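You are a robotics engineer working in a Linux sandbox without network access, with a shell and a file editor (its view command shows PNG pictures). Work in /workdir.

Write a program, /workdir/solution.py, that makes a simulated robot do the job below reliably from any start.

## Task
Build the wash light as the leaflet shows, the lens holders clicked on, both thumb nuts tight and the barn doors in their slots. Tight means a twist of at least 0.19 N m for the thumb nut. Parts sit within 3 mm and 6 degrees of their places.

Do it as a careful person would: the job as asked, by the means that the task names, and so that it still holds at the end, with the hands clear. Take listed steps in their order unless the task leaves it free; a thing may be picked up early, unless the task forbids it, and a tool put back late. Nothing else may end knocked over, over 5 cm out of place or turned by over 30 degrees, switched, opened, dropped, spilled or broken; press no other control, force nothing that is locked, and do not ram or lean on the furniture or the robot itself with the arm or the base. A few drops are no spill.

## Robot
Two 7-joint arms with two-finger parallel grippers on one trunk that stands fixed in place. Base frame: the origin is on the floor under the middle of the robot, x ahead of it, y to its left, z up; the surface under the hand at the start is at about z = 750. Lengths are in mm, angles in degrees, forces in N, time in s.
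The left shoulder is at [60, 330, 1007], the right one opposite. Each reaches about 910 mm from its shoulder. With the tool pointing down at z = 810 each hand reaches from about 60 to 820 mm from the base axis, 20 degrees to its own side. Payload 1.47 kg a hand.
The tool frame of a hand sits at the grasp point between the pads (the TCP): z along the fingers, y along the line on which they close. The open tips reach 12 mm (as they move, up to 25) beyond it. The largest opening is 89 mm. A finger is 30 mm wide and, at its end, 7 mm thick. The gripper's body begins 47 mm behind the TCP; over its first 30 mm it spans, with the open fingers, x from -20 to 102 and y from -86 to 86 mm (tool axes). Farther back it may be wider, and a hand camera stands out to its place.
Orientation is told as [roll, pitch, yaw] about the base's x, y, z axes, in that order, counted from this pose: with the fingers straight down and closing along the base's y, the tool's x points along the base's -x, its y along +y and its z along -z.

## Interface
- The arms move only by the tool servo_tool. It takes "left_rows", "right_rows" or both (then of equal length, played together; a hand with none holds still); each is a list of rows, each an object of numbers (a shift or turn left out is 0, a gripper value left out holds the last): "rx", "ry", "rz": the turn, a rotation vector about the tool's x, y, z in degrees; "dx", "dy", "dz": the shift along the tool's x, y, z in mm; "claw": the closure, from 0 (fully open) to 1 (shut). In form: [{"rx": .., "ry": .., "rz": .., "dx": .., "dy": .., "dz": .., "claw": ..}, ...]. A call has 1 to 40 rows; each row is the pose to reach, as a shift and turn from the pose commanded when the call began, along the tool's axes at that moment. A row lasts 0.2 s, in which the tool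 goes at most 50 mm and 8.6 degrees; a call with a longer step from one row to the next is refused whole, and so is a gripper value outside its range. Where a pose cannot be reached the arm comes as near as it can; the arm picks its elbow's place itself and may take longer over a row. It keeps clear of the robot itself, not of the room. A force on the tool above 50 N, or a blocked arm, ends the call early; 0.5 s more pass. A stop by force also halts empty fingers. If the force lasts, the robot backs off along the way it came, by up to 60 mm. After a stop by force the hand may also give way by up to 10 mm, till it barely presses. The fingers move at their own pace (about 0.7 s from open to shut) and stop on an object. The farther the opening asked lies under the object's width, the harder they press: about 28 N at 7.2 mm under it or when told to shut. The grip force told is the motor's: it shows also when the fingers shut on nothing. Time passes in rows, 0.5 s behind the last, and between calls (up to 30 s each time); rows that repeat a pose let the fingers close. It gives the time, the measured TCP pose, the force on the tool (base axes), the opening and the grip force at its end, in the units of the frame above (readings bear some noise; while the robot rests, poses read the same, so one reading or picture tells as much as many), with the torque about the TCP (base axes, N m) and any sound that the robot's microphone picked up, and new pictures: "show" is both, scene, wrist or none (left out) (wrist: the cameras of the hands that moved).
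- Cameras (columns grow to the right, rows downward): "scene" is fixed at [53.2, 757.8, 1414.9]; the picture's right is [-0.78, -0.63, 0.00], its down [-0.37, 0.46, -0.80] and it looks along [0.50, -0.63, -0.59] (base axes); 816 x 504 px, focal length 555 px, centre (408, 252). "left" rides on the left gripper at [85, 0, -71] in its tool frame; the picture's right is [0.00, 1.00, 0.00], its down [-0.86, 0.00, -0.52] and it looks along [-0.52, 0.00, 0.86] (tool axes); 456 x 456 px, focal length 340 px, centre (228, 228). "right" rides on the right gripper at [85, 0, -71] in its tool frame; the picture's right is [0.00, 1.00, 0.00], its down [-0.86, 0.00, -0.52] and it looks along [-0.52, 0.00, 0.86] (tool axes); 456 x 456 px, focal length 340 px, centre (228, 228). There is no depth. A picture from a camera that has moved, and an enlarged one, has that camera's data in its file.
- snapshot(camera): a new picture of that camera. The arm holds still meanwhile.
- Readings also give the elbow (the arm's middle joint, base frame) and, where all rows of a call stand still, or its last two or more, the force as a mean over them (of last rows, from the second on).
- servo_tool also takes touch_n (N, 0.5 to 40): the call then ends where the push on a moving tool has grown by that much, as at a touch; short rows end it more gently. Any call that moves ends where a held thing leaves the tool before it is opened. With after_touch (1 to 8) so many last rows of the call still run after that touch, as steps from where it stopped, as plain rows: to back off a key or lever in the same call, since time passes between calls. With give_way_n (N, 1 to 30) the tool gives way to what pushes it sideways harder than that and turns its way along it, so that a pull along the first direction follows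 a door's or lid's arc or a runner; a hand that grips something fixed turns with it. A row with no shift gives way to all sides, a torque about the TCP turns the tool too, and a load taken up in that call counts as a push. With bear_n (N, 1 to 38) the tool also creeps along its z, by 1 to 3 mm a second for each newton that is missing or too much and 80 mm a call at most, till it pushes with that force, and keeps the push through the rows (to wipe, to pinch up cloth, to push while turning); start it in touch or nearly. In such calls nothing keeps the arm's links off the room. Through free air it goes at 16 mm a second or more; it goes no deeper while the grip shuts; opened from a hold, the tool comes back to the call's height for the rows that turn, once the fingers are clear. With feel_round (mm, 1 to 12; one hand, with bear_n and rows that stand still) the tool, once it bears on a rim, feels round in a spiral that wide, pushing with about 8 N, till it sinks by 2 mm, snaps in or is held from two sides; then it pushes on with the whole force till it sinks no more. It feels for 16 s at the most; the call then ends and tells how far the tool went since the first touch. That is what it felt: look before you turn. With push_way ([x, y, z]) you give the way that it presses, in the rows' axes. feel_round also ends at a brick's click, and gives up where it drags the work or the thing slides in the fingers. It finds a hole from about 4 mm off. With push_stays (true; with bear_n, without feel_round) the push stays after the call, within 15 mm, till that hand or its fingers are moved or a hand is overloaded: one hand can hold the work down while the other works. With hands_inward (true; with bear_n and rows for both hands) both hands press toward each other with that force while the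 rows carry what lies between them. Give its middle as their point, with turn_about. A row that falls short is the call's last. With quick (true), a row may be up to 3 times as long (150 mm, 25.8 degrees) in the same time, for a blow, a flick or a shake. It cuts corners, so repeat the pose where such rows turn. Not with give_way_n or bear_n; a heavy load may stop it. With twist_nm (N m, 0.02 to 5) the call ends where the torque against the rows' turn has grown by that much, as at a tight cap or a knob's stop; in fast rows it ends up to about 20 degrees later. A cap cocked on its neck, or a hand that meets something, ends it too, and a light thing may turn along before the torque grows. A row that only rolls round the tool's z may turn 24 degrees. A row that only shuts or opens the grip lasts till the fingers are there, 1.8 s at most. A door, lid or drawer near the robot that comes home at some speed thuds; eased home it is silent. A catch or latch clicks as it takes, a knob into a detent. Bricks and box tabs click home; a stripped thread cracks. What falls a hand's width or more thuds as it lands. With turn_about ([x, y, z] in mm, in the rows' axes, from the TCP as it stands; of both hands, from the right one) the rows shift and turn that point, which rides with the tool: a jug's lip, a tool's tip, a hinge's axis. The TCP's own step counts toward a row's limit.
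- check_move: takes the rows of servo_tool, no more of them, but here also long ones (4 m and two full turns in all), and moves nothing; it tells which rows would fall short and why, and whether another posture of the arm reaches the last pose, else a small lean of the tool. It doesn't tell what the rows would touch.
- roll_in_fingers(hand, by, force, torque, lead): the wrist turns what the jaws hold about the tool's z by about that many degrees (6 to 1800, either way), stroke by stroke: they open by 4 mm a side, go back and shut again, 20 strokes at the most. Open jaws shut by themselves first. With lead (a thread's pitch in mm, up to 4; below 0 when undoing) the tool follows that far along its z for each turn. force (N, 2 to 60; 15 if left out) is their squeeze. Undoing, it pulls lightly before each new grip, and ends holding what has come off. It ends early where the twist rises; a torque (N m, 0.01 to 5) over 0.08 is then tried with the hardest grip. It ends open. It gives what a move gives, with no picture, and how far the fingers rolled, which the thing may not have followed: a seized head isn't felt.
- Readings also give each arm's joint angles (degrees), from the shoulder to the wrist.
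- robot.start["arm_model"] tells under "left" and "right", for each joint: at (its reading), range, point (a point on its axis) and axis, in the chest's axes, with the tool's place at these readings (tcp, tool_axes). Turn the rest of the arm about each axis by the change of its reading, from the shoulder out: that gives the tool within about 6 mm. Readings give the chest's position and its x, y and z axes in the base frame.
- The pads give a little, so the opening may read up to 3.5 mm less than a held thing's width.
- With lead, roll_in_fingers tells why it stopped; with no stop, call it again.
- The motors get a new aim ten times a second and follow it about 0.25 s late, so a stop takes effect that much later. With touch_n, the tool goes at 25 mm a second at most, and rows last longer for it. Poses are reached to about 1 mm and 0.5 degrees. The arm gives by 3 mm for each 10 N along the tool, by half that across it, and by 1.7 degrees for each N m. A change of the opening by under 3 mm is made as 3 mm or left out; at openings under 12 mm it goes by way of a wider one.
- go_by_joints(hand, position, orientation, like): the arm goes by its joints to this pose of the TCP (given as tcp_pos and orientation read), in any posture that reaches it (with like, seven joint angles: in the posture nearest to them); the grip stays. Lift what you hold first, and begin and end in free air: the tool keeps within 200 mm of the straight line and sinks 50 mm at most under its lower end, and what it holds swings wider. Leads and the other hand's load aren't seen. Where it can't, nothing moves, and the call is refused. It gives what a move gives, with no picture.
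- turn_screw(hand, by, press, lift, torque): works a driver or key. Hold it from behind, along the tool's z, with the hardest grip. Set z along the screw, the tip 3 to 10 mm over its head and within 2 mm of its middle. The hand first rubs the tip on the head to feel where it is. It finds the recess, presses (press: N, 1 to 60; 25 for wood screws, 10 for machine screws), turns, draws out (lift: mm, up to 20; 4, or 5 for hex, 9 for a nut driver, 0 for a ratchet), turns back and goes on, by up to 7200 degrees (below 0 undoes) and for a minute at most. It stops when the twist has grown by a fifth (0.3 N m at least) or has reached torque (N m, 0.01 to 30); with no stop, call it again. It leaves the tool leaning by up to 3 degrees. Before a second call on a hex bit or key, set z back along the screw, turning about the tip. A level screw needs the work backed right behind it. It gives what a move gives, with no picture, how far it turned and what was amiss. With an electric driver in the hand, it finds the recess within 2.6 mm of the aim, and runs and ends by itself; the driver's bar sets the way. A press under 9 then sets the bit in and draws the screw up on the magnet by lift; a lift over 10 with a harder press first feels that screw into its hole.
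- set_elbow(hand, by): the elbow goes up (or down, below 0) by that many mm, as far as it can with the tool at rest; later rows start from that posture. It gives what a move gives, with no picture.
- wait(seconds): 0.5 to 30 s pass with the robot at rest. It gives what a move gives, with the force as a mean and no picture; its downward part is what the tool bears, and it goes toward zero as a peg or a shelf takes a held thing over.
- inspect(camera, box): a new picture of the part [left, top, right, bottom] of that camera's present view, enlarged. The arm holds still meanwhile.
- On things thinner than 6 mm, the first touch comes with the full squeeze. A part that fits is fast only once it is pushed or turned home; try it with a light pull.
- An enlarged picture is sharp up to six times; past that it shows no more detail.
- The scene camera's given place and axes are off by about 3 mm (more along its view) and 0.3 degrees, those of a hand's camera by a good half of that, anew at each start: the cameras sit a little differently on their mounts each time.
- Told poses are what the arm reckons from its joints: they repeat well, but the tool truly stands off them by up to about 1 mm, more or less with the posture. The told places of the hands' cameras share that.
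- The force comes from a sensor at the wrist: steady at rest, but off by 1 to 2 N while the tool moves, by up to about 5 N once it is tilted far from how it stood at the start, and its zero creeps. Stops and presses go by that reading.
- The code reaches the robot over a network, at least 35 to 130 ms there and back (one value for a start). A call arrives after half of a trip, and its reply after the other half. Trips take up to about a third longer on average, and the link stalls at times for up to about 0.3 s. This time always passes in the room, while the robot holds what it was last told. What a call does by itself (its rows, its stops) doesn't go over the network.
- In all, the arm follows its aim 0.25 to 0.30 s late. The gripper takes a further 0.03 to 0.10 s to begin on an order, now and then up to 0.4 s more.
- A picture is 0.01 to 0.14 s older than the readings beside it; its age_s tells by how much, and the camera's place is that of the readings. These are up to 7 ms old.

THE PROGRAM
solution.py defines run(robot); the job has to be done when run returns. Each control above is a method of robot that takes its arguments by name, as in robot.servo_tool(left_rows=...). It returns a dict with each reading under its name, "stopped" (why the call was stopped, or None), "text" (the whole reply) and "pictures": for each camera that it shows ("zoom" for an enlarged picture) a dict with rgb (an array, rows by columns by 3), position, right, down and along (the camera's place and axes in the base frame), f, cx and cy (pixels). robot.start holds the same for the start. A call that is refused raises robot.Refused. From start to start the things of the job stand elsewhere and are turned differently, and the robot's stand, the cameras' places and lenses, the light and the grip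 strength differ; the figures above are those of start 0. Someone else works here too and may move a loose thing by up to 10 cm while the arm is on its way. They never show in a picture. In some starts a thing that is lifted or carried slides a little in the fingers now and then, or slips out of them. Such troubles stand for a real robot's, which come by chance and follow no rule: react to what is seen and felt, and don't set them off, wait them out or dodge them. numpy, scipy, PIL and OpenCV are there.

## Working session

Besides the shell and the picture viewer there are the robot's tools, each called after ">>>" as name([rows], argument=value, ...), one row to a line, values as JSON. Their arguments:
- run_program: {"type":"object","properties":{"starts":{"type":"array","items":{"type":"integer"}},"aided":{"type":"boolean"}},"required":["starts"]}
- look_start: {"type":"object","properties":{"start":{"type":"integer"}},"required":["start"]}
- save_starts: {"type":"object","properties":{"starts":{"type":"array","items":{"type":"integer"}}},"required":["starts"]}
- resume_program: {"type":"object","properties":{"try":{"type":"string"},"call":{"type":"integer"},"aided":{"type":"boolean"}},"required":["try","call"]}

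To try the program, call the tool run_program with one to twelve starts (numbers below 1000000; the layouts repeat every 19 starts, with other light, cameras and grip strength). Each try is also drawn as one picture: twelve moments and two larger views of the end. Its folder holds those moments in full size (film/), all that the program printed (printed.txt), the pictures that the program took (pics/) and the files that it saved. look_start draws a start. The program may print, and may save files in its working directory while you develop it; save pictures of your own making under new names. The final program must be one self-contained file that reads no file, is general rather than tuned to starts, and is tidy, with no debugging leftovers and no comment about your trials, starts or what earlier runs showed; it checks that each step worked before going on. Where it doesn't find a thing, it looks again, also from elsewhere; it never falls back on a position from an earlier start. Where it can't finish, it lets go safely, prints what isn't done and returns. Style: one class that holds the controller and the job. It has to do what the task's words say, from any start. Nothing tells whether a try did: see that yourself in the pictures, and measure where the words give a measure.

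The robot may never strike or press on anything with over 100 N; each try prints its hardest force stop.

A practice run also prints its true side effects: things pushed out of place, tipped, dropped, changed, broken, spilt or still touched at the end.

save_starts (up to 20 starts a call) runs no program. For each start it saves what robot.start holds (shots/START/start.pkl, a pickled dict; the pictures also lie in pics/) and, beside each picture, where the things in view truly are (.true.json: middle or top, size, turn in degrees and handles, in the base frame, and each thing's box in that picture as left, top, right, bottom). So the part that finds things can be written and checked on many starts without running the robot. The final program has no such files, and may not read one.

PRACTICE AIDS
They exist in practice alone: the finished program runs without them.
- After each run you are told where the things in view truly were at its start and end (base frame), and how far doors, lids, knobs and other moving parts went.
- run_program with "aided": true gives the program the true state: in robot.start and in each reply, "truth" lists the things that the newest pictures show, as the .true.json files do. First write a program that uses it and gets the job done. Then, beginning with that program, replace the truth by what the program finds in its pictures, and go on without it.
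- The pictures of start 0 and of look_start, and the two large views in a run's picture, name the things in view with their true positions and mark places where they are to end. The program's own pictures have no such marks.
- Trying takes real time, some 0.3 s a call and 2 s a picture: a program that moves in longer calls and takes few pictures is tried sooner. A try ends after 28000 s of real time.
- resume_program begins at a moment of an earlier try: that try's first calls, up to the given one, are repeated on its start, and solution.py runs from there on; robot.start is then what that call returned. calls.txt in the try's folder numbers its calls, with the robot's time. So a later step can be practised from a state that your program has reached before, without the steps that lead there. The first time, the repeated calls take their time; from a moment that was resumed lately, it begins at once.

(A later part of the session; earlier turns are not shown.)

```bash
cd /workdir; cat src/a_head.py src/a_poses.py src/b0.py src/c_vision.py
```

```text
"""Build the wash light: lens holders, lenses, spacers, cover, thumb nuts, barn doors.

Every part is found in the hand cameras' pictures and measured by fitting the outline of a
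small model to the edges in them. A part in the fingers and the place it goes to are measured
in the same picture, and the last millimetres are made by touch.

Lengths are mm, angles degrees, poses 4 x 4 matrices in the base frame. A part's own frame
has its origin under the middle of its foot.
"""
import itertools
from types import SimpleNamespace

import cv2
import numpy as np
from scipy import ndimage
from scipy.spatial.transform import Rotation


# ---------------------------------------------------------------- poses and pictures

def pose(xyz=(0, 0, 0), yaw=0.0, pitch=0.0, roll=0.0):
    frame = np.eye(4)
    frame[:3, :3] = Rotation.from_euler("xyz", [roll, pitch, yaw], degrees=True).as_matrix()
    frame[:3, 3] = xyz
    return frame


def inverse(frame):
    return np.linalg.inv(frame)


def apply(frame, points):
    return np.asarray(points, float) @ frame[:3, :3].T + frame[:3, 3]


def shifted(frame, xyz):
    return pose(xyz) @ frame


def heading(frame):
    """The turn of a frame about the vertical, taken from its y axis."""
    return np.degrees(np.arctan2(-frame[0, 1], frame[1, 1]))


def slant(frame):
    return np.degrees(np.arccos(np.clip(frame[2, 2], -1, 1)))


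def wrap(angle, period=360.0):
    return (angle + period / 2) % period - period / 2


def apart(a, b):
    """Level distance between two points."""
    return float(np.hypot(a[0] - b[0], a[1] - b[1]))


def project(view, points):
    """Pixel (column, row) and depth of points of the base frame."""
    local = apply(inverse(view.camera), points)
    depth = np.maximum(local[..., 2], 1e-3)
    return local[..., :2] / depth[..., None] * view.f + view.centre, depth


def sample(image, pixels, blend=cv2.INTER_LINEAR):
    grid = np.clip(pixels - 0.5, -9999, 9999).astype(np.float32)
    return cv2.remap(image, grid[..., 0], grid[..., 1], blend, borderMode=cv2.BORDER_CONSTANT)


# ---------------------------------------------------------------- models of the parts

def piece(form, a, b, low, high, at, bevel, tone, flare=0.0):
    """One solid of a model. Its tone is 1 if it is lighter than what lies behind it, -1 if
    darker, 0 if either, and None if its outline is of no use for measuring."""
    return SimpleNamespace(form=form, a=a, b=b, low=low, high=high, x=at[0], y=at[1],
                           bevel=bevel, tone=tone, flare=flare)


def disc(radius, low, high, at=(0, 0), bevel=0.0, tone=0):
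    return piece("disc", radius, radius, low, high, at, bevel, tone)


def hole(radius, low, high, at=(0, 0), bevel=0.0, tone=0):
    return piece("hole", radius, radius, low, high, at, bevel, tone)


def block(half_x, half_y, low, high, at=(0, 0), bevel=0.0, tone=0, flare=0.0):
    """A box; its half length grows by flare from its foot to its top."""
    return piece("block", half_x, half_y, low, high, at, bevel, tone, flare)


def raised(model, frame):
    """A model shifted to a frame's origin."""
    x, y, z = frame[:3, 3]
    return [piece(p.form, p.a, p.b, p.low + z, p.high + z, (p.x + x, p.y + y), p.bevel, p.tone) for p in model]


def ring(radius, count=12, at=(0, 0)):
    angle = np.arange(count) * 2 * np.pi / count
    return radius * np.c_[np.cos(angle), np.sin(angle)] + at


def grid(xs, ys):
    return np.array(list(itertools.product(xs, ys)), float)


def border(half_x, half_y):
    return np.vstack([grid((-half_x, half_x), np.linspace(-0.8, 0.8, 4) * half_y),
                      grid(np.linspace(-0.8, 0.8, 5) * half_x, (-half_y, half_y))])


def door(name, half_foot, half_top):
    plate = block(half_foot, 1, 16, 72, tone=-1, flare=half_top - half_foot)
    return SimpleNamespace(name=name, model=[plate, block(half_foot, 2.5, 11.5, 16.5, tone=None),
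                                             block(20, 2, 0, 11.5, tone=-1)],
                           solid=[block(max(half_foot, half_top), 3, 0, 72)],
                           width=2.0, tips=56.0, opening=20, entry=11.0, turns=HALF_TURN, symmetry=HALF_TURN)


LEDS = grid((-29, 29), (-29, 29))
STUDS = grid((-60, 60), (0,))
SOCKETS = [(0, -58, 0), (0, 58, 0), (-86, 0, 90), (86, 0, 90)]
BOARD, STUD_TOP, PLATE, SOCKET_TOP, RACK_FLOOR = 56.0, 101.0, 34.0, 45.0, 14.0
COVER_FOOT = 54.0
ANY_TURN, HALF_TURN = tuple(range(0, 360, 15)), (0, 180)

# A kind of thing has a model for measuring, a solid for keeping clear of it and a pattern for
# finding it: (colour, height, points in plan). A part also has the width and the height above
# its foot at which the fingertips take it, and the opening with which they come.
HOUSING = SimpleNamespace(
    name="housing",
    model=[block(80, 54, BOARD - 0.8, BOARD, tone=1)] + [disc(5.4, 60.7, 60.7, at) for at in LEDS]
    + [disc(3, BOARD, STUD_TOP, at, tone=None) for at in STUDS],
    solid=[block(87, 66, 0, BOARD), block(94, 42, 0, 43, (0, 42)), block(105, 18, 0, 48)]
    + [disc(4, 0, STUD_TOP, at) for at in STUDS],
    pattern=[("pale", BOARD, np.vstack([border(74, 49), grid((-8, 8), (-8, 8))])),
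             ("dim", BOARD - 1, border(84, 58)), ("bare", 30, border(120, 104))])
COVER = SimpleNamespace(
    name="cover", width=20.0, tips=PLATE + 2.5, opening=40, entry=15.0, turns=ANY_TURN, symmetry=HALF_TURN,
    model=[block(93, 65, 0, PLATE, tone=None), block(93, 65, PLATE, PLATE), disc(10, PLATE, 48, bevel=0.8, tone=-1)]
    + [block(*((6, 24) if turn else (24, 6)), PLATE, SOCKET_TOP, (x, y), tone=-1) for x, y, turn in SOCKETS]
    + [hole(15.45, PLATE - 1.5, PLATE, at) for at in LEDS] + [hole(3.4, PLATE - 1.5, PLATE, at) for at in STUDS],
    solid=[block(93, 65, 0, PLATE), disc(10, 0, 48)]
    + [block(*((6, 24) if turn else (24, 6)), 0, SOCKET_TOP, (x, y)) for x, y, turn in SOCKETS],
    pattern=[("grey", PLATE, np.vstack([grid((-80, -55, 55, 80), (-55, -38, 38, 55)), grid((0,), (-30, 30))])),
             ("dark", SOCKET_TOP - 3, np.vstack([grid((-86, 86), (-15, 0, 15)), grid((-15, 0, 15), (-58, 58))])),
             ("bare", PLATE / 2, border(110, 82))])
RACK = SimpleNamespace(
    name="door rack",
    model=[block(45, 80, 0, RACK_FLOOR, bevel=1.2)], solid=[block(45, 80, 0, 25)],
    pattern=[("brown", RACK_FLOOR, grid((-38, -15, 15, 38), (-74, -42, 0))),
             ("dark", 70, grid((-65, -50, 50, 65), (20, 60))), ("dark", 70, grid((-20, 0, 20), (-60, -20, 20, 60))),
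             ("bare", 10, np.vstack([grid((-35, 0, 35), (-94,)), grid((-60, 60), (-75, -50))]))])
HOLDER = SimpleNamespace(
    name="lens holder", width=35.5, tips=4.5, opening=54, entry=5.0, turns=ANY_TURN, symmetry=ANY_TURN,
    model=[disc(18, 0, 20, bevel=0.5, tone=-1)], solid=[disc(18, 0, 20)],
    pattern=[("dark", 18, np.vstack([ring(15), ring(11, 6)])), ("bare", 12, ring(27, 16))])
LENS = SimpleNamespace(
    name="lens", width=36.0, tips=7.5, opening=54, entry=6.0, turns=ANY_TURN, symmetry=ANY_TURN,
    model=[disc(13.8, 0, 6), disc(18, 6, 16, bevel=0.6)], solid=[disc(18, 0, 17)],
    pattern=[("pale", 14, np.vstack([ring(14), ring(6, 4)])), ("bare", 11, ring(25, 16))])
SPACER = SimpleNamespace(
    name="spacer", width=16.0, tips=18.0, opening=36, entry=45.0, turns=ANY_TURN, symmetry=ANY_TURN,
    model=[disc(8, 0, 30, bevel=0.5), hole(3.4, 0, 30, bevel=1, tone=1)], solid=[disc(8, 0, 30)],
    pattern=[("grey", 27, ring(6, 8)), ("bare", 24, ring(15, 16))])
NUT = SimpleNamespace(
    name="thumb nut", width=24.5, tips=12.5, opening=44, entry=13.0, turns=ANY_TURN, symmetry=ANY_TURN,
    model=[disc(9, 0, 8), disc(12.2, 8, 20), hole(3.5, 0, 20, tone=1)], solid=[disc(13, 0, 20)],
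    pattern=[("brass", 18, np.vstack([ring(9.5, 8), ring(6, 4)])), ("bare", 14, ring(19, 16))])
SHORT_DOOR, LONG_DOOR = door("short barn door", 46.3, 31), door("long barn door", 74.3, 79)
RACKED = [(SHORT_DOOR, -60), (SHORT_DOOR, -20), (LONG_DOOR, 20), (LONG_DOOR, 60)]


YOKE = np.c_[grid(range(-60, 61, 10), (83,)), [32.0] * 13]

# The leaflet's steps: which kind of part goes where in the housing's frame.
STEPS = [[(HOLDER, pose((*at, BOARD))) for at in LEDS],
         [(LENS, pose((*at, BOARD + 14))) for at in LEDS],
         [(SPACER, pose((*at, BOARD))) for at in STUDS],
         [(COVER, pose((0, 0, COVER_FOOT)))],
         [(NUT, pose((*at, COVER_FOOT + PLATE))) for at in STUDS],
         [(SHORT_DOOR if turn else LONG_DOOR, pose((x, y, COVER_FOOT + PLATE), turn)) for x, y, turn in SOCKETS]]
SPACER_DROP = 15.0


# ---------------------------------------------------------------- fitting models to edges

def widening(piece, z):
    return 1 + piece.flare / piece.a * (z - piece.low) / max(piece.high - piece.low, 1)


def filled(model, points, margin=-0.3):
    """Which points (in the model's frame) lie in its material, grown by the margin."""
    inside = np.zeros(points.shape[:-1], bool)
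    for piece in model:
        x, y, z = points[..., 0] - piece.x, points[..., 1] - piece.y, points[..., 2]
        if piece.form == "hole":
            inside &= ~((x * x + y * y < (piece.a - margin) ** 2) & (z > piece.low - 1) & (z < piece.high + 1))
            continue
        grow = margin - piece.bevel / 2
        level = (z > piece.low - grow) & (z < piece.high + grow)
        if piece.form == "disc":
            inside |= level & (x * x + y * y < (piece.a + grow) ** 2)
        else:
            inside |= level & (abs(x) < piece.a * widening(piece, z) + grow) & (abs(y) < piece.b + grow)
    return inside


def perimeter(piece, gap):
    """Points round a piece's plan, and the level normals that point out of the material."""
    if piece.form == "block":
        points, normals = [], []
        for nx, ny in ((1, 0), (0, 1), (-1, 0), (0, -1)):
            out, along = (piece.a, piece.b) if nx else (piece.b, piece.a)
            count = max(2, int(2 * along / gap))
            run = (np.arange(count) + 0.5) / count * 2 * along - along
            points.append(np.c_[nx * out - ny * run, ny * out + nx * run])
            normals.append(np.tile([nx, ny], (count, 1)))
        return np.vstack(points) + [piece.x, piece.y], np.vstack(normals).astype(float)
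    angle = np.linspace(0, 2 * np.pi, max(20, int(2 * np.pi * piece.a / gap)), endpoint=False)
    radial = np.c_[np.cos(angle), np.sin(angle)]
    return radial * piece.a + [piece.x, piece.y], -radial if piece.form == "hole" else radial


def upright_edges(piece, eye):
    """Where the walls of a piece turn away from the eye: (point, normal) in plan."""
    middle = np.array([piece.x, piece.y])
    to_eye = eye[:2] - middle
    if piece.form == "disc" and np.hypot(*to_eye) > piece.a + 3:
        base, spread = np.arctan2(to_eye[1], to_eye[0]), np.arccos(piece.a / np.hypot(*to_eye))
        normals = [np.array([np.cos(a), np.sin(a)]) for a in (base - spread, base + spread)]
        return [(middle + piece.a * n, n) for n in normals]
    if piece.form == "block":
        corners = [np.array(s) * [piece.a, piece.b] for s in itertools.product((1, -1), repeat=2)]
        return [(middle + c, np.sign(c)) for c in corners if np.prod((to_eye - c) * np.sign(c)) < 0]
    return []


def outline(model, eye, gap):
    """Points on the model's silhouette: rows of place, tangent, outward normal and tone."""
    rows = [np.zeros((0, 10))]
    for piece in (p for p in model if p.tone is not None):
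        plan, normal = perimeter(piece, gap)
        zero, bevel = np.zeros((len(plan), 1)), piece.bevel
        profile = [(bevel, piece.low, -90, -45), (0, piece.low + bevel, -45, 0),
                   (0, piece.high - bevel, 0, 45), (bevel, piece.high, 45, 90)]
        for inset, z, *slopes in profile[2:] if piece.form == "hole" else profile:
            place = np.c_[(plan - inset * normal) * [widening(piece, z), 1], zero + z]
            faces = [np.c_[normal * np.cos(s), zero + np.sin(s)] for s in np.radians(slopes)]
            seen = [np.sum(face * (eye - place), 1) > 0 for face in faces]
            row = np.c_[place, -normal[:, 1], normal[:, 0], zero, faces[0] + faces[1], zero + piece.tone]
            rows.append(row[seen[0] != seen[1]])
        for (x, y), out in upright_edges(piece, eye):
            for z in np.arange(piece.low + bevel + 1, piece.high - bevel - 0.9, gap):
                here, above = x * widening(piece, z), x * widening(piece, z + 1)
                rows.append([[here, y, z, above - here, 0, 1, *out, 0, piece.tone]])
    return np.vstack(rows)


def edge_profiles(model, frame, view, blockers, reach, gap):
    """The visible outline points and, across each, how strong an edge the picture has."""
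    eye = apply(inverse(frame), view.camera[:3, 3])
    rows = outline(model, eye, gap)
    pixels, depth = project(view, apply(frame, rows[:, :3]))
    keep = sample(view.open, pixels[None])[0] > 0.99 if len(rows) else np.zeros(0, bool)
    rows, pixels, depth = rows[keep], pixels[keep], depth[keep]
    way = eye - rows[:, :3]
    way /= np.linalg.norm(way, axis=1, keepdims=True)
    sight = rows[:, None, :3] + way[:, None] * np.arange(1, 120, 1.3)[:, None]
    hidden = filled(model, sight).any(1)
    for other, other_frame in blockers:
        hidden |= filled(other, apply(inverse(other_frame) @ frame, sight), 0.5).any(1)
    tangent = project(view, apply(frame, rows[:, :3] + 0.1 * rows[:, 3:6]))[0] - pixels
    outward = project(view, apply(frame, rows[:, :3] + 0.1 * rows[:, 6:9]))[0] - pixels
    length = np.linalg.norm(tangent, axis=1)
    keep = ~hidden & (length * depth / view.f > 0.02)
    if keep.sum() < 3:
        return None
    rows, pixels, scale = rows[keep], pixels[keep], view.f / depth[keep]
    tangent = tangent[keep] / length[keep, None]
    normal = tangent[:, ::-1] * [1, -1]
    normal *= np.where(np.sum(normal * outward[keep], 1) < 0, -1, 1)[:, None]
    span = int(2 * min(reach * np.median(scale), 70)) + 8
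    across = pixels[:, None] + normal[:, None] * (np.arange(-span, span + 1) / 2)[:, None]
    colour = sum(sample(view.smooth, across + side * tangent[:, None]) for side in (-1, 0, 1)) / 3
    slope = ndimage.gaussian_filter1d(colour, 1.3, axis=1, order=1) * 2
    strength = np.linalg.norm(slope, axis=2)
    strength[slope.sum(2) * rows[:, 9:] > 0] = 0
    strength[sample(view.open, across) < 0.5] = 0
    contrast = strength / (2.5 + 0.03 * np.linalg.norm(colour, axis=2))
    return SimpleNamespace(points=rows[:, :3], pixels=pixels, normal=normal, scale=scale,
                           strength=strength, contrast=contrast, span=span)


def edge_peaks(found):
    """Offsets (pixels) of the edges across each outline point, and their weights."""
    before, here, after = found.strength[:, :-2], found.strength[:, 1:-1], found.strength[:, 2:]
    peak = (here > before) & (here >= after) & (found.contrast[:, 1:-1] > 1)
    fine = 0.5 * (before - after) / np.minimum(before - 2 * here + after, -1e-6)
    offset = (np.arange(1, 2 * found.span) - found.span + np.clip(fine, -0.5, 0.5)) / 2
    return offset, peak * np.minimum(found.contrast[:, 1:-1], 8)


def coarse_step(sets, spread):
    """The change of the parameters that lays the most outline points on edges."""
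    rng = np.random.default_rng(0)
    best = np.zeros((1, len(spread)))
    for width, blur, count in ((1.0, 1.6, 2500), (0.3, 0.8, 1200), (0.1, 0.4, 600)):
        tries = best[rng.integers(len(best), size=count)] + rng.normal(size=(count, len(spread))) * spread * width
        tries = np.vstack([best, tries])
        score = np.zeros(len(tries))
        for found in sets:
            merit = np.clip(found.contrast - 0.6, 0, 2.5)
            size = max(1, int(2 * blur * np.median(found.scale)))
            merit = ndimage.uniform_filter1d(ndimage.maximum_filter1d(merit, size, axis=1), size + 1, axis=1)
            some = np.arange(0, len(merit), 1 + len(merit) // 250)
            index = np.clip(np.rint(2 * tries @ found.slope[some].T).astype(int) + found.span, 0, 2 * found.span)
            score += merit[some, index].mean(1) * len(merit)
        score *= 1 - 0.01 * np.sum((tries / spread) ** 2, 1)
        best = tries[np.argsort(-score)[:12]]
    return best[0]


def fit(model, views, place, spread, blockers=(), reach=8.0, gap=1.5):
    """Fit the parameters x of place(x, view), a pose of the model, to the views.

    x is expected to be zero within spread. The result's support is the share of the visible
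    outline that lies on an edge, and its error the uncertainty that is left of x.
    """
    spread = np.array(spread, float)
    x = np.zeros(len(spread))
    result = SimpleNamespace(x=x, frame=place(x, views[0]), support=0.0, count=0, error=spread)
    for coarse, width in ((True, reach), (False, 2.5), (False, 1.5)):
        sets = []
        for view in views:
            frame = place(x, view)
            found = edge_profiles(model, frame, view, blockers, width, gap)
            if found:
                moved = [project(view, apply(place(x + 0.01 * e, view), found.points))[0] for e in np.eye(len(x))]
                found.slope = np.stack([np.sum((m - found.pixels) * found.normal, 1) * 100 for m in moved], 1)
                found.offset, found.weight = edge_peaks(found)
                sets.append(found)
        if not sets:
            return result
        step = coarse_step(sets, spread) if coarse else np.zeros(len(x))
        for tolerance in (0.8, 0.6, 0.45, 0.35, 0.3):
            matrix, vector = np.diag(spread ** -2.0), -(x + step) / spread ** 2
            hits = []
            for found in sets:
                miss = found.offset - (found.slope @ step)[:, None]
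                allowed = np.maximum(tolerance * found.scale, 2.0 * tolerance)[:, None]
                weight = found.weight * np.exp(-0.5 * (miss / allowed) ** 2)
                chosen = np.arange(len(miss)), weight.argmax(1)
                hits.append((weight[chosen] > 0) & (abs(miss[chosen]) < 1.6 * allowed[:, 0]))
                trust = np.minimum(found.weight[chosen], 3) / 3 * np.exp(-0.5 * (miss[chosen] / allowed[:, 0]) ** 2)
                matrix = matrix + (found.slope.T * trust) @ found.slope
                vector = vector + (found.slope.T * trust) @ miss[chosen]
            step = step + np.linalg.solve(matrix, vector)
        x = x + step
    hits = np.concatenate(hits)
    return SimpleNamespace(x=x, frame=place(x, views[0]), support=float(hits.mean()), count=int(hits.sum()),
                           error=np.sqrt(np.diag(np.linalg.inv(matrix))))
```

```bash
cd /workdir; cat src/d_find.py src/e_hand.py
```

```text
# ---------------------------------------------------------------- finding things by colour

def ramp(value, zero, one):
    return np.clip((value - zero) / (one - zero), 0, 1)


def bench_colour(smooth):
    """The colour of the green bench top in a picture, or None if it shows too little of it."""
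    red, green, blue = smooth.reshape(-1, 3)[::7].T
    bench = (green > 1.2 * red) & (green > 0.9 * blue) & (blue > red) & (green > 40)
    return np.median(np.c_[red, green, blue][bench], 0) if bench.mean() > 0.04 else None


def colours(view):
    """How far each pixel is of each colour, judged against the bench top."""
    if view.colours is None:
        red, green, blue = np.moveaxis(view.smooth / view.bench * [0.69, 1.0, 0.87], 2, 0).astype(np.float32) + 0.02
        dark = ramp(np.maximum(red, green), 0.5, 0.33)
        bare = ramp(green / red, 1.17, 1.3) * ramp(blue / green, 1.25, 1.1) * ramp(green, 0.2, 0.35)
        brown = ramp(green / red, 0.8, 0.7)
        grey = ramp(green / red, 1.27, 1.15) * ramp(blue / red, 0.7, 0.85) * ramp(red, 0.35, 0.55)
        pale = grey * ramp(red, 0.7, 1.0)
        view.colours = dict(dark=dark, bare=bare, brown=brown, grey=grey, pale=pale, dim=(1 - pale) * (1 - bare),
                            blue=ramp(blue / green, 1.3, 1.6),
                            brass=ramp(blue / green, 0.72, 0.58) * ramp(green / red, 0.58, 0.68))
    return view.colours


def plan_view(views, colour, z, corner, shape, cell):
    """A map (rows along x) of a colour on a level plane; steep views count most."""
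    total, weights = np.zeros(shape, np.float32), np.full(shape, 1e-3, np.float32)
    xs, ys = corner[0] + cell * np.arange(shape[0])[:, None], corner[1] + cell * np.arange(shape[1])
    for view in views:
        lens = np.array([[view.f, 0, view.centre[0] - 0.5], [0, view.f, view.centre[1] - 0.5], [0, 0, 1]])
        plane = np.array([[0, cell, corner[0]], [cell, 0, corner[1]], [0, 0, z], [0, 0, 1]])
        warp = lens @ inverse(view.camera)[:3] @ plane
        seen = cv2.warpPerspective(np.dstack([colours(view)[colour], view.open]), warp, shape[::-1],
                                   flags=cv2.INTER_LINEAR | cv2.WARP_INVERSE_MAP)
        eye, along = view.camera[:3, 3], view.camera[:3, 2]
        ahead = (xs - eye[0]) * along[0] + (ys - eye[1]) * along[1] + (z - eye[2]) * along[2] > 0
        weight = seen[..., 1] * ahead / (1 + ((xs - eye[0]) ** 2 + (ys - eye[1]) ** 2) / (eye[2] - z) ** 2) ** 3
        total += weight * seen[..., 0]
        weights += weight
    return total / weights


def matches(kind, views, floor, middle, half, count):
    """Where in a region of a level floor a kind's pattern shows best: (score, frame), best first."""
    size = max(abs(points).max() for _, _, points in kind.pattern)
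    cell = 2.0 if size < 40 else 3.0
    rim = int(1.5 * size / cell) + 2
    rows, columns = (int(2 * h / cell) for h in half)
    corner = np.subtract(middle[:2], half)
    maps = [plan_view(views, colour, floor + z, corner - rim * cell, (rows + 2 * rim, columns + 2 * rim), cell)
            for colour, z, _ in kind.pattern]
    best, turns = np.zeros((rows, columns), np.float32), np.zeros((rows, columns))
    for turn in range(0, 360, 5) if size >= 40 else (0,):
        score = 1.0
        for chart, (_, _, points) in zip(maps, kind.pattern):
            cells = np.rint(points @ pose(yaw=turn)[:2, :2].T / cell).astype(int) + rim
            score = score * sum(chart[i:i + rows, j:j + columns] for i, j in cells) / len(cells)
        turns[score > best] = turn
        best = np.maximum(best, score)
    best **= 2 / len(maps)
    peaks = np.argwhere((best == ndimage.maximum_filter(best, int(size / cell) * 2 + 1)) & (best > 0.15))
    found = [(float(best[i, j]), pose([*(corner + cell * np.array([i, j])), floor], turns[i, j])) for i, j in peaks]
    return sorted(found, key=lambda match: -match[0])[:count]


def nudged(frame, x):
    """A frame shifted by two or three numbers and, with a fourth, turned about its own upright."""
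    x = np.r_[x, 0, 0]
    return shifted(frame, x[:3]) @ pose(yaw=x[3])


def measure(kind, frame, views, spread=4.0, blockers=()):
    """Fit a thing that stands near this frame: the best fit of the views that see it most steeply."""
    top = apply(frame, (0, 0, kind.model[0].high))
    views = [view for view in views if sample(view.open, project(view, top[None, None])[0])[0, 0] > 0.5] or views
    views = sorted(views, key=lambda view: apart(view.camera[:3, 3], top))[:3]
    spreads = (spread, spread) if kind.model[0].form == "disc" else (spread, spread, 1.5, spread * 0.6)
    fits = [fit(kind.model, [view], lambda x, _: nudged(frame, x), spreads, blockers, reach=2.5 * spread + 2)
            for view in views]
    return max(fits, key=lambda found: found.support * min(found.count, 40))


def with_yoke(frame, views):
    """The housing's frame, turned so that its y axis points to the yoke."""
    def seen_through(side):
        pixels = [(view, project(view, apply(side, YOKE)[None])[0]) for view in views]
        return max(np.mean(sample(colours(view)["bare"] * view.open, at)) for view, at in pixels)

    return min((frame, frame @ pose(yaw=180)), key=seen_through)


# ---------------------------------------------------------------- the hands' shape and reach

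DOWN = np.diag([-1.0, 1.0, -1.0, 1.0])
SHOULDERS = {"left": np.array([60.0, 330.0, 1007.0]), "right": np.array([60.0, -330.0, 1007.0])}
SIDES = {"left": 1, "right": -1}


def tool(xyz, yaw, lean=0.0):
    """A pose of the tool; a lean above zero lifts the side of its camera."""
    return pose(xyz, yaw, lean) @ DOWN


def closure(opening):
    return float(np.interp(opening, (0, 17.8, 36, 48.6, 61.9, 88.9), (1, 0.8, 0.6, 0.45, 0.3, 0)))


def tip_depth(opening):
    """How far the fingertips reach beyond the TCP."""
    return np.sqrt(55 ** 2 - ((opening - 18) / 2) ** 2) - 29.7


def fingers(opening):
    """Pads, their ribs and their links, in the tool frame."""
    tip, inner = tip_depth(opening), opening / 2
    return [block(half_x, half_y, low, high, (0, side * (inner + half_y)))
            for side in (-1, 1) for half_x, half_y, low, high in
            ((15, 3.5, tip - 42, tip), (13, 6.5, tip - 42, tip - 10), (16, 13, -60, tip - 36))]


def finger_mask(view, tcp, opening):
    """1 where a hand camera's picture is free of its own fingers and of its border."""
    mask = np.zeros(view.smooth.shape[:2], np.float32)
    mask[3:-3, 3:-3] = 1
    for box in fingers(opening):
        corners = [(box.x + x * box.a, box.y + y * box.b, z) for x in (-1, 1) for y in (-1, 1)
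                   for z in (box.low, box.high)]
        hull = cv2.convexHull(np.rint(project(view, apply(tcp, corners))[0]).astype(np.int32))
        cv2.fillConvexPoly(mask, hull, 0)
        cv2.polylines(mask, [hull], True, 0, 5)
    return mask


def underside(opening):
    """Points (tool frame) that span the hand's lower faces, with a margin under the body."""
    points = [np.c_[grid(np.linspace(-box.a, box.a, 7), np.linspace(-box.b, box.b, 3) + box.y), [box.high] * 21]
              for box in fingers(opening)]
    for xs, z in ((np.linspace(-22, 104, 16), -41), (np.linspace(-55, 115, 12), -72)):
        plan = grid(xs, np.linspace(-86, 86, 21))
        points.append(np.c_[plan, np.full(len(plan), z)])
    return np.vstack(points)


def hull_points(solid):
    """Points round the foot and the top of each piece of a solid."""
    return [np.vstack([np.c_[plan, np.full(len(plan), z)] for z in (piece.low, piece.high)])
            for piece in solid for plan in [perimeter(piece, 4)[0]]]


def grip_on(kind, lean):
    """The tool's pose in the frame of a part that it holds with this lean."""
    slope, tip = np.radians(lean), tip_depth(kind.width)
    floor = PLATE if kind is COVER else 0
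    tips = max(kind.tips, floor + 2.5 + 15 * abs(np.sin(slope)))
    return tool((0, 0, tips + 5 / np.cos(slope)), 0, lean) @ pose((0, 0, 5 - tip))


def between(start, goal, share):
    """The pose at this share of the straight way from one pose to another."""
    turn = Rotation.from_matrix(start[:3, :3].T @ goal[:3, :3]).as_rotvec()
    frame = shifted(start, share * (goal[:3, 3] - start[:3, 3]))
    frame[:3, :3] = start[:3, :3] @ Rotation.from_rotvec(share * turn).as_matrix()
    return frame


def difference(start, goal):
    """Shift (mm) and turn (degrees) from one pose to another, along the axes of the first."""
    change = inverse(start) @ goal
    return change[:3, 3], Rotation.from_matrix(change[:3, :3]).as_rotvec(degrees=True)


def spare_reach(hand, frame):
    """How much farther the arm could stretch at this pose of its tool."""
    axis = frame[:3, 2]
    arm = frame[:3, 3] - 247 * axis - SHOULDERS[hand]
    along = arm @ axis
    return 649 - np.hypot(np.linalg.norm(arm - along * axis) - 76, along)


def bearing(hand, frame):
    x, y, _ = frame[:3, 3] - SHOULDERS[hand]
    return np.degrees(np.arctan2(y, x))


def wrist_turn(hand, frame):
    """About how far the last joint is from the middle of its range."""
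    return wrap(heading(frame) - bearing(hand, frame) - 180)


def within_reach(hand, frame, spare=10.0):
    """The pose, drawn toward the shoulder as far as it must be."""
    inward = -pose(yaw=bearing(hand, frame))[:3, 0]
    for _ in range(60):
        if spare_reach(hand, frame) >= spare:
            break
        frame = shifted(frame, 3 * inward)
    return frame


def sweep(hand, start, goal):
    """Poses from start to goal that swing about the shoulder and keep the last joint in range."""
    ends = [(apart(frame[:3, 3], SHOULDERS[hand]), bearing(hand, frame), wrist_turn(hand, frame), frame[2, 3])
            for frame in (start, goal)]
    leans = [pose(yaw=-heading(frame)) @ shifted(frame, -frame[:3, 3]) for frame in (start, goal)]
    turned = abs(ends[1][1] + ends[1][2] - ends[0][1] - ends[0][2])
    count = int(max(apart(start[:3, 3], goal[:3, 3]) / 25, turned / 7.5)) + 1
    path = []
    for share in np.linspace(0, 1, count + 1):
        radius, way, turn, z = np.multiply(ends[0], 1 - share) + np.multiply(ends[1], share)
        x, y, _ = SHOULDERS[hand] + radius * pose(yaw=way)[:3, 0]
        path.append(pose((x, y, z), way + turn + 180) @ between(*leans, share))
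    return path


# ---------------------------------------------------------------- a map of heights

CELL, CORNER, SHAPE = 2.0, np.array([0.0, -800.0]), (550, 800)
MARGINS = (2, 4, 6, 10, 14)


def cells(points):
    index = np.rint((np.asarray(points)[..., :2] - CORNER) / CELL).astype(int)
    return np.clip(index[..., 0], 0, SHAPE[0] - 1), np.clip(index[..., 1], 0, SHAPE[1] - 1)


def grown(chart, margin):
    size = 2 * int(margin / CELL) + 1
    return cv2.dilate(chart, cv2.getStructuringElement(cv2.MORPH_ELLIPSE, (size, size)))


def thing_of(kind, frame):
    return SimpleNamespace(kind=kind, frame=frame)


def with_things(heights, things):
    """A map of heights with the solids of these things added."""
    heights = heights.copy()
    for thing in things:
        for points in hull_points(thing.kind.solid):
            points, mask = apply(thing.frame, points), np.zeros(SHAPE, np.uint8)
            cv2.fillConvexPoly(mask, cv2.convexHull(np.stack(cells(points)[::-1], 1).astype(np.int32)), 1)
            heights[mask > 0] = np.maximum(heights[mask > 0], points[:, 2].max())
    return heights


def backdrop(views, floor, things):
    """The bench's free top, and the heights of what stands behind it: a bin, the leaning leaflet."""
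    bare = (plan_view(views, "bare", floor, CORNER, SHAPE, CELL) > 0.25).astype(np.float32)
    taken = with_things(np.zeros(SHAPE, np.float32), things) > 0
    top = ndimage.binary_opening(bare > 0, iterations=3) | taken
    top, rows = ndimage.binary_fill_holes(top), np.arange(SHAPE[0])[:, None]
    foot = np.maximum.accumulate(rows * top)
    heights = np.clip((rows - foot) * CELL * 1.45, 0, 270) * (foot > 0)
    blue = ndimage.binary_opening(plan_view(views, "blue", floor, CORNER, SHAPE, CELL) > 0.4, iterations=5)
    heights = np.maximum(heights, 135 * grown(blue.astype(np.float32), 8))
    return top, (floor + heights).astype(np.float32)
```

```bash
cd /workdir; cat src/f_robot.py
```

```text
# ---------------------------------------------------------------- the controller and the job

class Setback(Exception):
    """A step did not work; it can be tried again."""


class WashLight:
    SURVEY = ((300, 160, 1100, 10, 0), (560, 170, 1100, 10, 0), (700, 230, 1090, 165, 20),
              (600, 360, 1100, 60, 0), (330, 330, 1100, 70, 0))
    LEANS = (0, 8, -8, 16, -16, 24, 32)
    LOOK = 65.0

    def __init__(self, robot):
        self.robot, self.readings = robot, dict(robot.start)
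        self.mounts = {hand: np.eye(4) for hand in SIDES}
        self.bench = {hand: np.array([80.0, 118.0, 102.0]) for hand in SIDES}
        self.floor = 750.0
        self.top, self.ground = None, np.full(SHAPE, self.floor, np.float32)
        self.housing = self.rack = self.held = None
        self.loose, self.built, self.shunned = [], [], []
        self.steps = [list(step) for step in STEPS]
        self.parked = set()

    # ------------------------------------------------------------ readings and moves

    def call(self, control, **arguments):
        reply = getattr(self.robot, control)(**arguments)
        self.readings.update(reply)
        return reply

    def tcp(self, hand):
        roll, pitch, yaw = self.readings[hand + "_orientation"]
        return pose(self.readings[hand + "_tcp_pos"], yaw, pitch, roll) @ DOWN

    def opening(self, hand):
        return self.readings[hand + "_grip_width"]

    def holds(self, hand):
        return self.held is not None and self.held.hand == hand

    def play(self, hand, rows, **options):
        """Run rows; a part that has left the fingers meanwhile is a setback."""
        reply = self.call("servo_tool", **{hand + "_rows": rows}, **options)
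        if self.holds(hand) and abs(self.opening(hand) - self.held.width) > min(3.0, 0.6 * self.held.width):
            self.held = None
            raise Setback("it slipped out of the fingers")
        return reply

    def move(self, hand, goals, step=40.0, opening=None, **options):
        """Go straight through these poses; tells whether the move was stopped."""
        poses, here, turned = [], self.tcp(hand), 0.0
        for goal in goals:
            shift, turn = (np.linalg.norm(part) for part in difference(here, goal))
            count = int(max(shift / step, turn / 7.6)) + 1
            poses += [between(here, goal, (i + 1) / count) for i in range(count)]
            here, turned = goal, turned + turn
        size = 20 if turned > 150 else 40
        grip = {} if opening is None else {"claw": closure(opening)}
        for first in range(0, len(poses), size):
            chunk = poses[first:first + size]
            if first and np.linalg.norm(difference(self.tcp(hand), poses[first - 1])[0]) > 8:
                return self.move(hand, [within_reach(hand, goal) for goal in poses[first:]], step, opening, **options)
            rows = [dict(zip(("dx", "dy", "dz", "rx", "ry", "rz"), map(float, np.r_[difference(self.tcp(hand), goal)])),
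                         **grip) for goal in chunk]
            if self.play(hand, rows, **options)["stopped"]:
                return True
        return False

    def rise(self, hand, by, step=30.0):
        self.move(hand, [within_reach(hand, shifted(self.tcp(hand), (0, 0, by)), 2)], step)

    def set_fingers(self, hand, opening):
        return self.call("servo_tool", **{hand + "_rows": [{"claw": closure(opening)}]})

    def release(self, hand):
        width, self.held = self.held.width, None
        self.set_fingers(hand, width + 6)

    def travel(self, hand, goal, opening=None):
        """Go to a pose through free air, no higher than needed to clear what stands on the way."""
        other = next(name for name in SIDES if name != hand)
        self.parked.discard(hand)
        path = sweep(hand, self.tcp(hand), goal)
        points = underside(self.opening(hand))
        if opening is not None:
            points = np.vstack([points, underside(opening)])
        if self.holds(hand):
            points = np.vstack([points, apply(self.held.frame, np.vstack(hull_points(self.held.kind.solid)))])
        heights = grown(self.heights(), 24)
        needed = [frame[2, 3] + 14 + np.max(heights[cells(placed)] - placed[:, 2])
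                  for frame in path for placed in [apply(frame, points)]]
        needed = ndimage.maximum_filter1d(np.maximum(needed, [frame[2, 3] for frame in path]), 3)
        needed = np.minimum(np.maximum.accumulate(needed), np.maximum.accumulate(needed[::-1])[::-1])
        path = [within_reach(hand, shifted(frame, (0, 0, z - frame[2, 3]))) for frame, z in zip(path, needed)]
        if self.move(hand, [path[0], *path, path[-1], goal], 30.0 if self.holds(hand) else 40.0, opening):
            raise Setback("the arm was stopped on its way")
        if not self.at(hand, goal, 1.5):
            self.move(hand, [goal])
        if not self.at(hand, goal, 4.0):
            self.shunned.append((hand, goal))
            raise Setback("the arm does not get there")

    def at(self, hand, goal, tolerance):
        shift, turn = difference(self.tcp(hand), goal)
        return np.linalg.norm(shift) < tolerance and np.linalg.norm(turn) < tolerance / 2

    def park(self, hand):
        if hand not in self.parked:
            self.travel(hand, tool((290, 560 * SIDES[hand], 1040), 110 * SIDES[hand]))
            self.parked.add(hand)

    def take_turn(self, hand):
        """Get the other arm out of this one's way."""
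        self.park(next(other for other in SIDES if other != hand))

    # ------------------------------------------------------------ looking

    def view(self, hand, picture):
        camera = np.eye(4)
        camera[:3] = np.stack([picture[key] for key in ("right", "down", "along", "position")], 1)
        smooth = cv2.GaussianBlur(np.asarray(picture["rgb"], np.float32), (0, 0), 0.6)
        bench = bench_colour(smooth)
        self.bench[hand] = self.bench[hand] if bench is None else bench
        view = SimpleNamespace(hand=hand, told=camera, camera=camera @ self.mounts[hand], f=picture["f"],
                               centre=np.array([picture["cx"], picture["cy"]]), smooth=smooth,
                               bench=self.bench[hand], colours=None, tcp=self.tcp(hand))
        view.open = finger_mask(view, view.tcp, self.opening(hand))
        return view

    def look(self, hand):
        return self.view(hand, self.call("snapshot", camera=hand)["pictures"][hand])

    def overview(self):
        """Pictures of the whole bench from high up."""
        views = []
        for hand, side in SIDES.items():
            self.take_turn(hand)
            for x, y, z, yaw, lean in self.SURVEY:
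                self.travel(hand, tool((x, side * y, z), side * yaw, lean), 89)
                views.append(self.look(hand))
        return views

    def calibrate(self, hand):
        """Find how the camera truly sits on its hand by looking at the housing from four sides."""
        self.take_turn(hand)
        spot = within_reach(hand, tool(apply(self.housing, (0, 0, BOARD + 130)), 0), 25)
        turns = sorted((-140, -50, 40, 130), key=lambda turn: turn * wrist_turn(hand, self.tcp(hand)), reverse=True)
        views = []
        for turn in turns:
            self.travel(hand, tool(spot[:3, 3], bearing(hand, spot) + 180 + turn))
            views.append(self.look(hand))
        housing = self.find_one(HOUSING, views, self.housing[:3, 3], (130, 130))

        def place(x, view):
            mount = pose(x[4:7], *x[7:10])
            return view.told @ inverse(mount) @ inverse(view.told) @ nudged(housing, x[:4])

        found = fit(HOUSING.model, views, place, (3, 3, 1, 1, 1.7, 1.7, 1.7, 0.17, 0.17, 0.17), gap=2.5)
        print("calib", hand, found.x.round(2), round(found.support, 2))  #DEV
        if found.support < 0.6:
            raise Setback("the housing looks different from side to side")
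        self.mounts[hand] = pose(found.x[4:7], *found.x[7:10])
        self.housing = nudged(housing, found.x[:4])
        return views

    def find_one(self, kind, views, middle=(530, 50), half=(380, 620), floor=None):
        """The frame of the housing, the cover or the rack."""
        for _, frame in matches(kind, views, self.floor if floor is None else floor, middle, half, 3):
            found = measure(kind, frame, views, blockers=self.screens(kind, frame))
            if found.support > 0.55:
                return shifted(found.frame, (0, 0, -found.x[2]))
        raise Setback("the %s is not to be seen" % kind.name)

    def screens(self, kind, frame):
        """What hides parts of the rack or of the housing that stands at this frame."""
        if kind is RACK:
            return [(door.model, frame @ pose((0, y, RACK_FLOOR))) for door, y in RACKED]
        return []

    def find_small(self, kind, views, middle, half, count):
        """Frames of the parts of a kind that stand free on the bench, the surest first."""
        heights = with_things(self.ground, [thing for thing in self.things() if thing.kind.model[0].form == "block"])
        found = []
        for score, frame in matches(kind, views, self.floor, middle, half, count + 6):
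            if score > 0.35 and heights[cells(frame[:3, 3])] < self.floor + 5:
                fitted = measure(kind, frame, views)
                if fitted.support > 0.6 and score + fitted.support > 1.2:
                    found.append((score + fitted.support, fitted.frame))
        return [frame for _, frame in sorted(found, key=lambda match: -match[0])[:count]]

    def take_stock(self, views):
        """Find everything that is not built in yet."""
        self.rack = self.find_one(RACK, views)
        self.loose = [thing_of(door, self.rack @ pose((0, y, RACK_FLOOR))) for door, y in RACKED]
        if self.missing(COVER):
            self.loose.append(thing_of(COVER, self.find_one(COVER, views)))
        if self.top is None:
            self.top, self.ground = backdrop(views, self.floor, self.things())
        for kind in (HOLDER, LENS, SPACER, NUT):
            frames = self.find_small(kind, views, (530, 50), (380, 620), self.missing(kind))
            self.loose += [thing_of(kind, frame) for frame in frames]
        print("stock", [(t.kind.name[-6:], *t.frame[:2, 3].round().astype(int).tolist()) for t in self.loose])  #DEV

    def missing(self, kind):
        return sum(wanted is kind for step in self.steps for wanted, _ in step)

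    def things(self):
        """All that stands on the bench."""
        things = [thing_of(kind, frame) for kind, frame in ((HOUSING, self.housing), (RACK, self.rack))
                  if frame is not None]
        return things + self.loose + [thing_of(kind, self.housing @ seat) for kind, seat in self.built]

    def heights(self, without=None):
        return with_things(self.ground, [thing for thing in self.things() if thing is not without])

    # ------------------------------------------------------------ choosing how to hold a part

    def rate(self, hand, goal, points, charts, lift):
        """How good a pose of the tool is for working; below -100 if it will not do."""
        spare = min(spare_reach(hand, goal), spare_reach(hand, shifted(goal, (0, 0, lift))))
        turn, radius = abs(wrist_turn(hand, goal)), apart(goal[:3, 3], SHOULDERS[hand])
        if spare < 7 or turn > 155:
            return -1000.0
        placed = apply(goal, points)
        index = cells(placed)
        room = sum(bool(np.all(placed[:, 2] > chart[index])) for chart in charts)
        shunned = sum(name == hand and apart(frame[:3, 3], goal[:3, 3]) < 30
                      and abs(wrap(heading(frame) - heading(goal))) < 50 for name, frame in self.shunned)
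        if room == 0:
            return -1000.0
        return (3 * np.sqrt(room) - max(0, 40 - spare) / 15 - max(0, 300 - radius) / 25
                - max(0, turn - 120) / 25 - 5 * shunned)

    def charts(self, without=None):
        heights = self.heights(without)
        return [grown(heights, margin) for margin in MARGINS]

    def put_poses(self, hand, kind, seat, grip, charts):
        """For each turn of the grip about the seat's upright: the tool's pose, and how good it is."""
        points, rated = underside(kind.width + 6), {}
        drop = SPACER_DROP if kind is SPACER else 0
        inward = self.housing[:2, 3] - seat[:2, 3]
        for turn in kind.turns:
            goal = seat @ pose((0, 0, drop), turn) @ grip
            sight = goal[:2, 0] @ inward / max(np.linalg.norm(inward), 20)
            rated[turn] = self.rate(hand, goal, points, charts, 50) + 1.2 * sight
        return rated

    def choose(self, kind, seat):
        """The best part, hand, grip and turns for filling a seat; with no seat, for picking up."""
        options = []
        seat_charts = self.charts()
        puts = {}
        for thing in (thing for thing in self.loose if thing.kind is kind):
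            charts, points = self.charts(thing), underside(kind.opening)
            for hand, lean in itertools.product(SIDES, self.LEANS):
                if seat is not None and lean and kind is NUT:
                    continue
                grip = grip_on(kind, lean)
                if (hand, lean) not in puts:
                    puts[hand, lean] = (dict.fromkeys(kind.turns, 0.0) if seat is None
                                        else self.put_poses(hand, kind, seat, grip, seat_charts))
                for turn in kind.turns:
                    put = max(((turn + more) % 360 for more in kind.symmetry), key=puts[hand, lean].get)
                    goal = thing.frame @ pose(yaw=turn) @ grip
                    score = (self.rate(hand, goal, points, charts, self.LOOK) + puts[hand, lean][put]
                             - abs(lean) / 5 - 0.5 * (hand in self.parked)
                             - abs(wrap(heading(goal) - heading(self.tcp(hand)))) / 400)
                    if score > -100:
                        options.append(SimpleNamespace(score=score, thing=thing, hand=hand, grip=grip, lean=lean,
                                                       turn=turn, put=put))
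        return max(options, key=lambda option: option.score, default=None)
```

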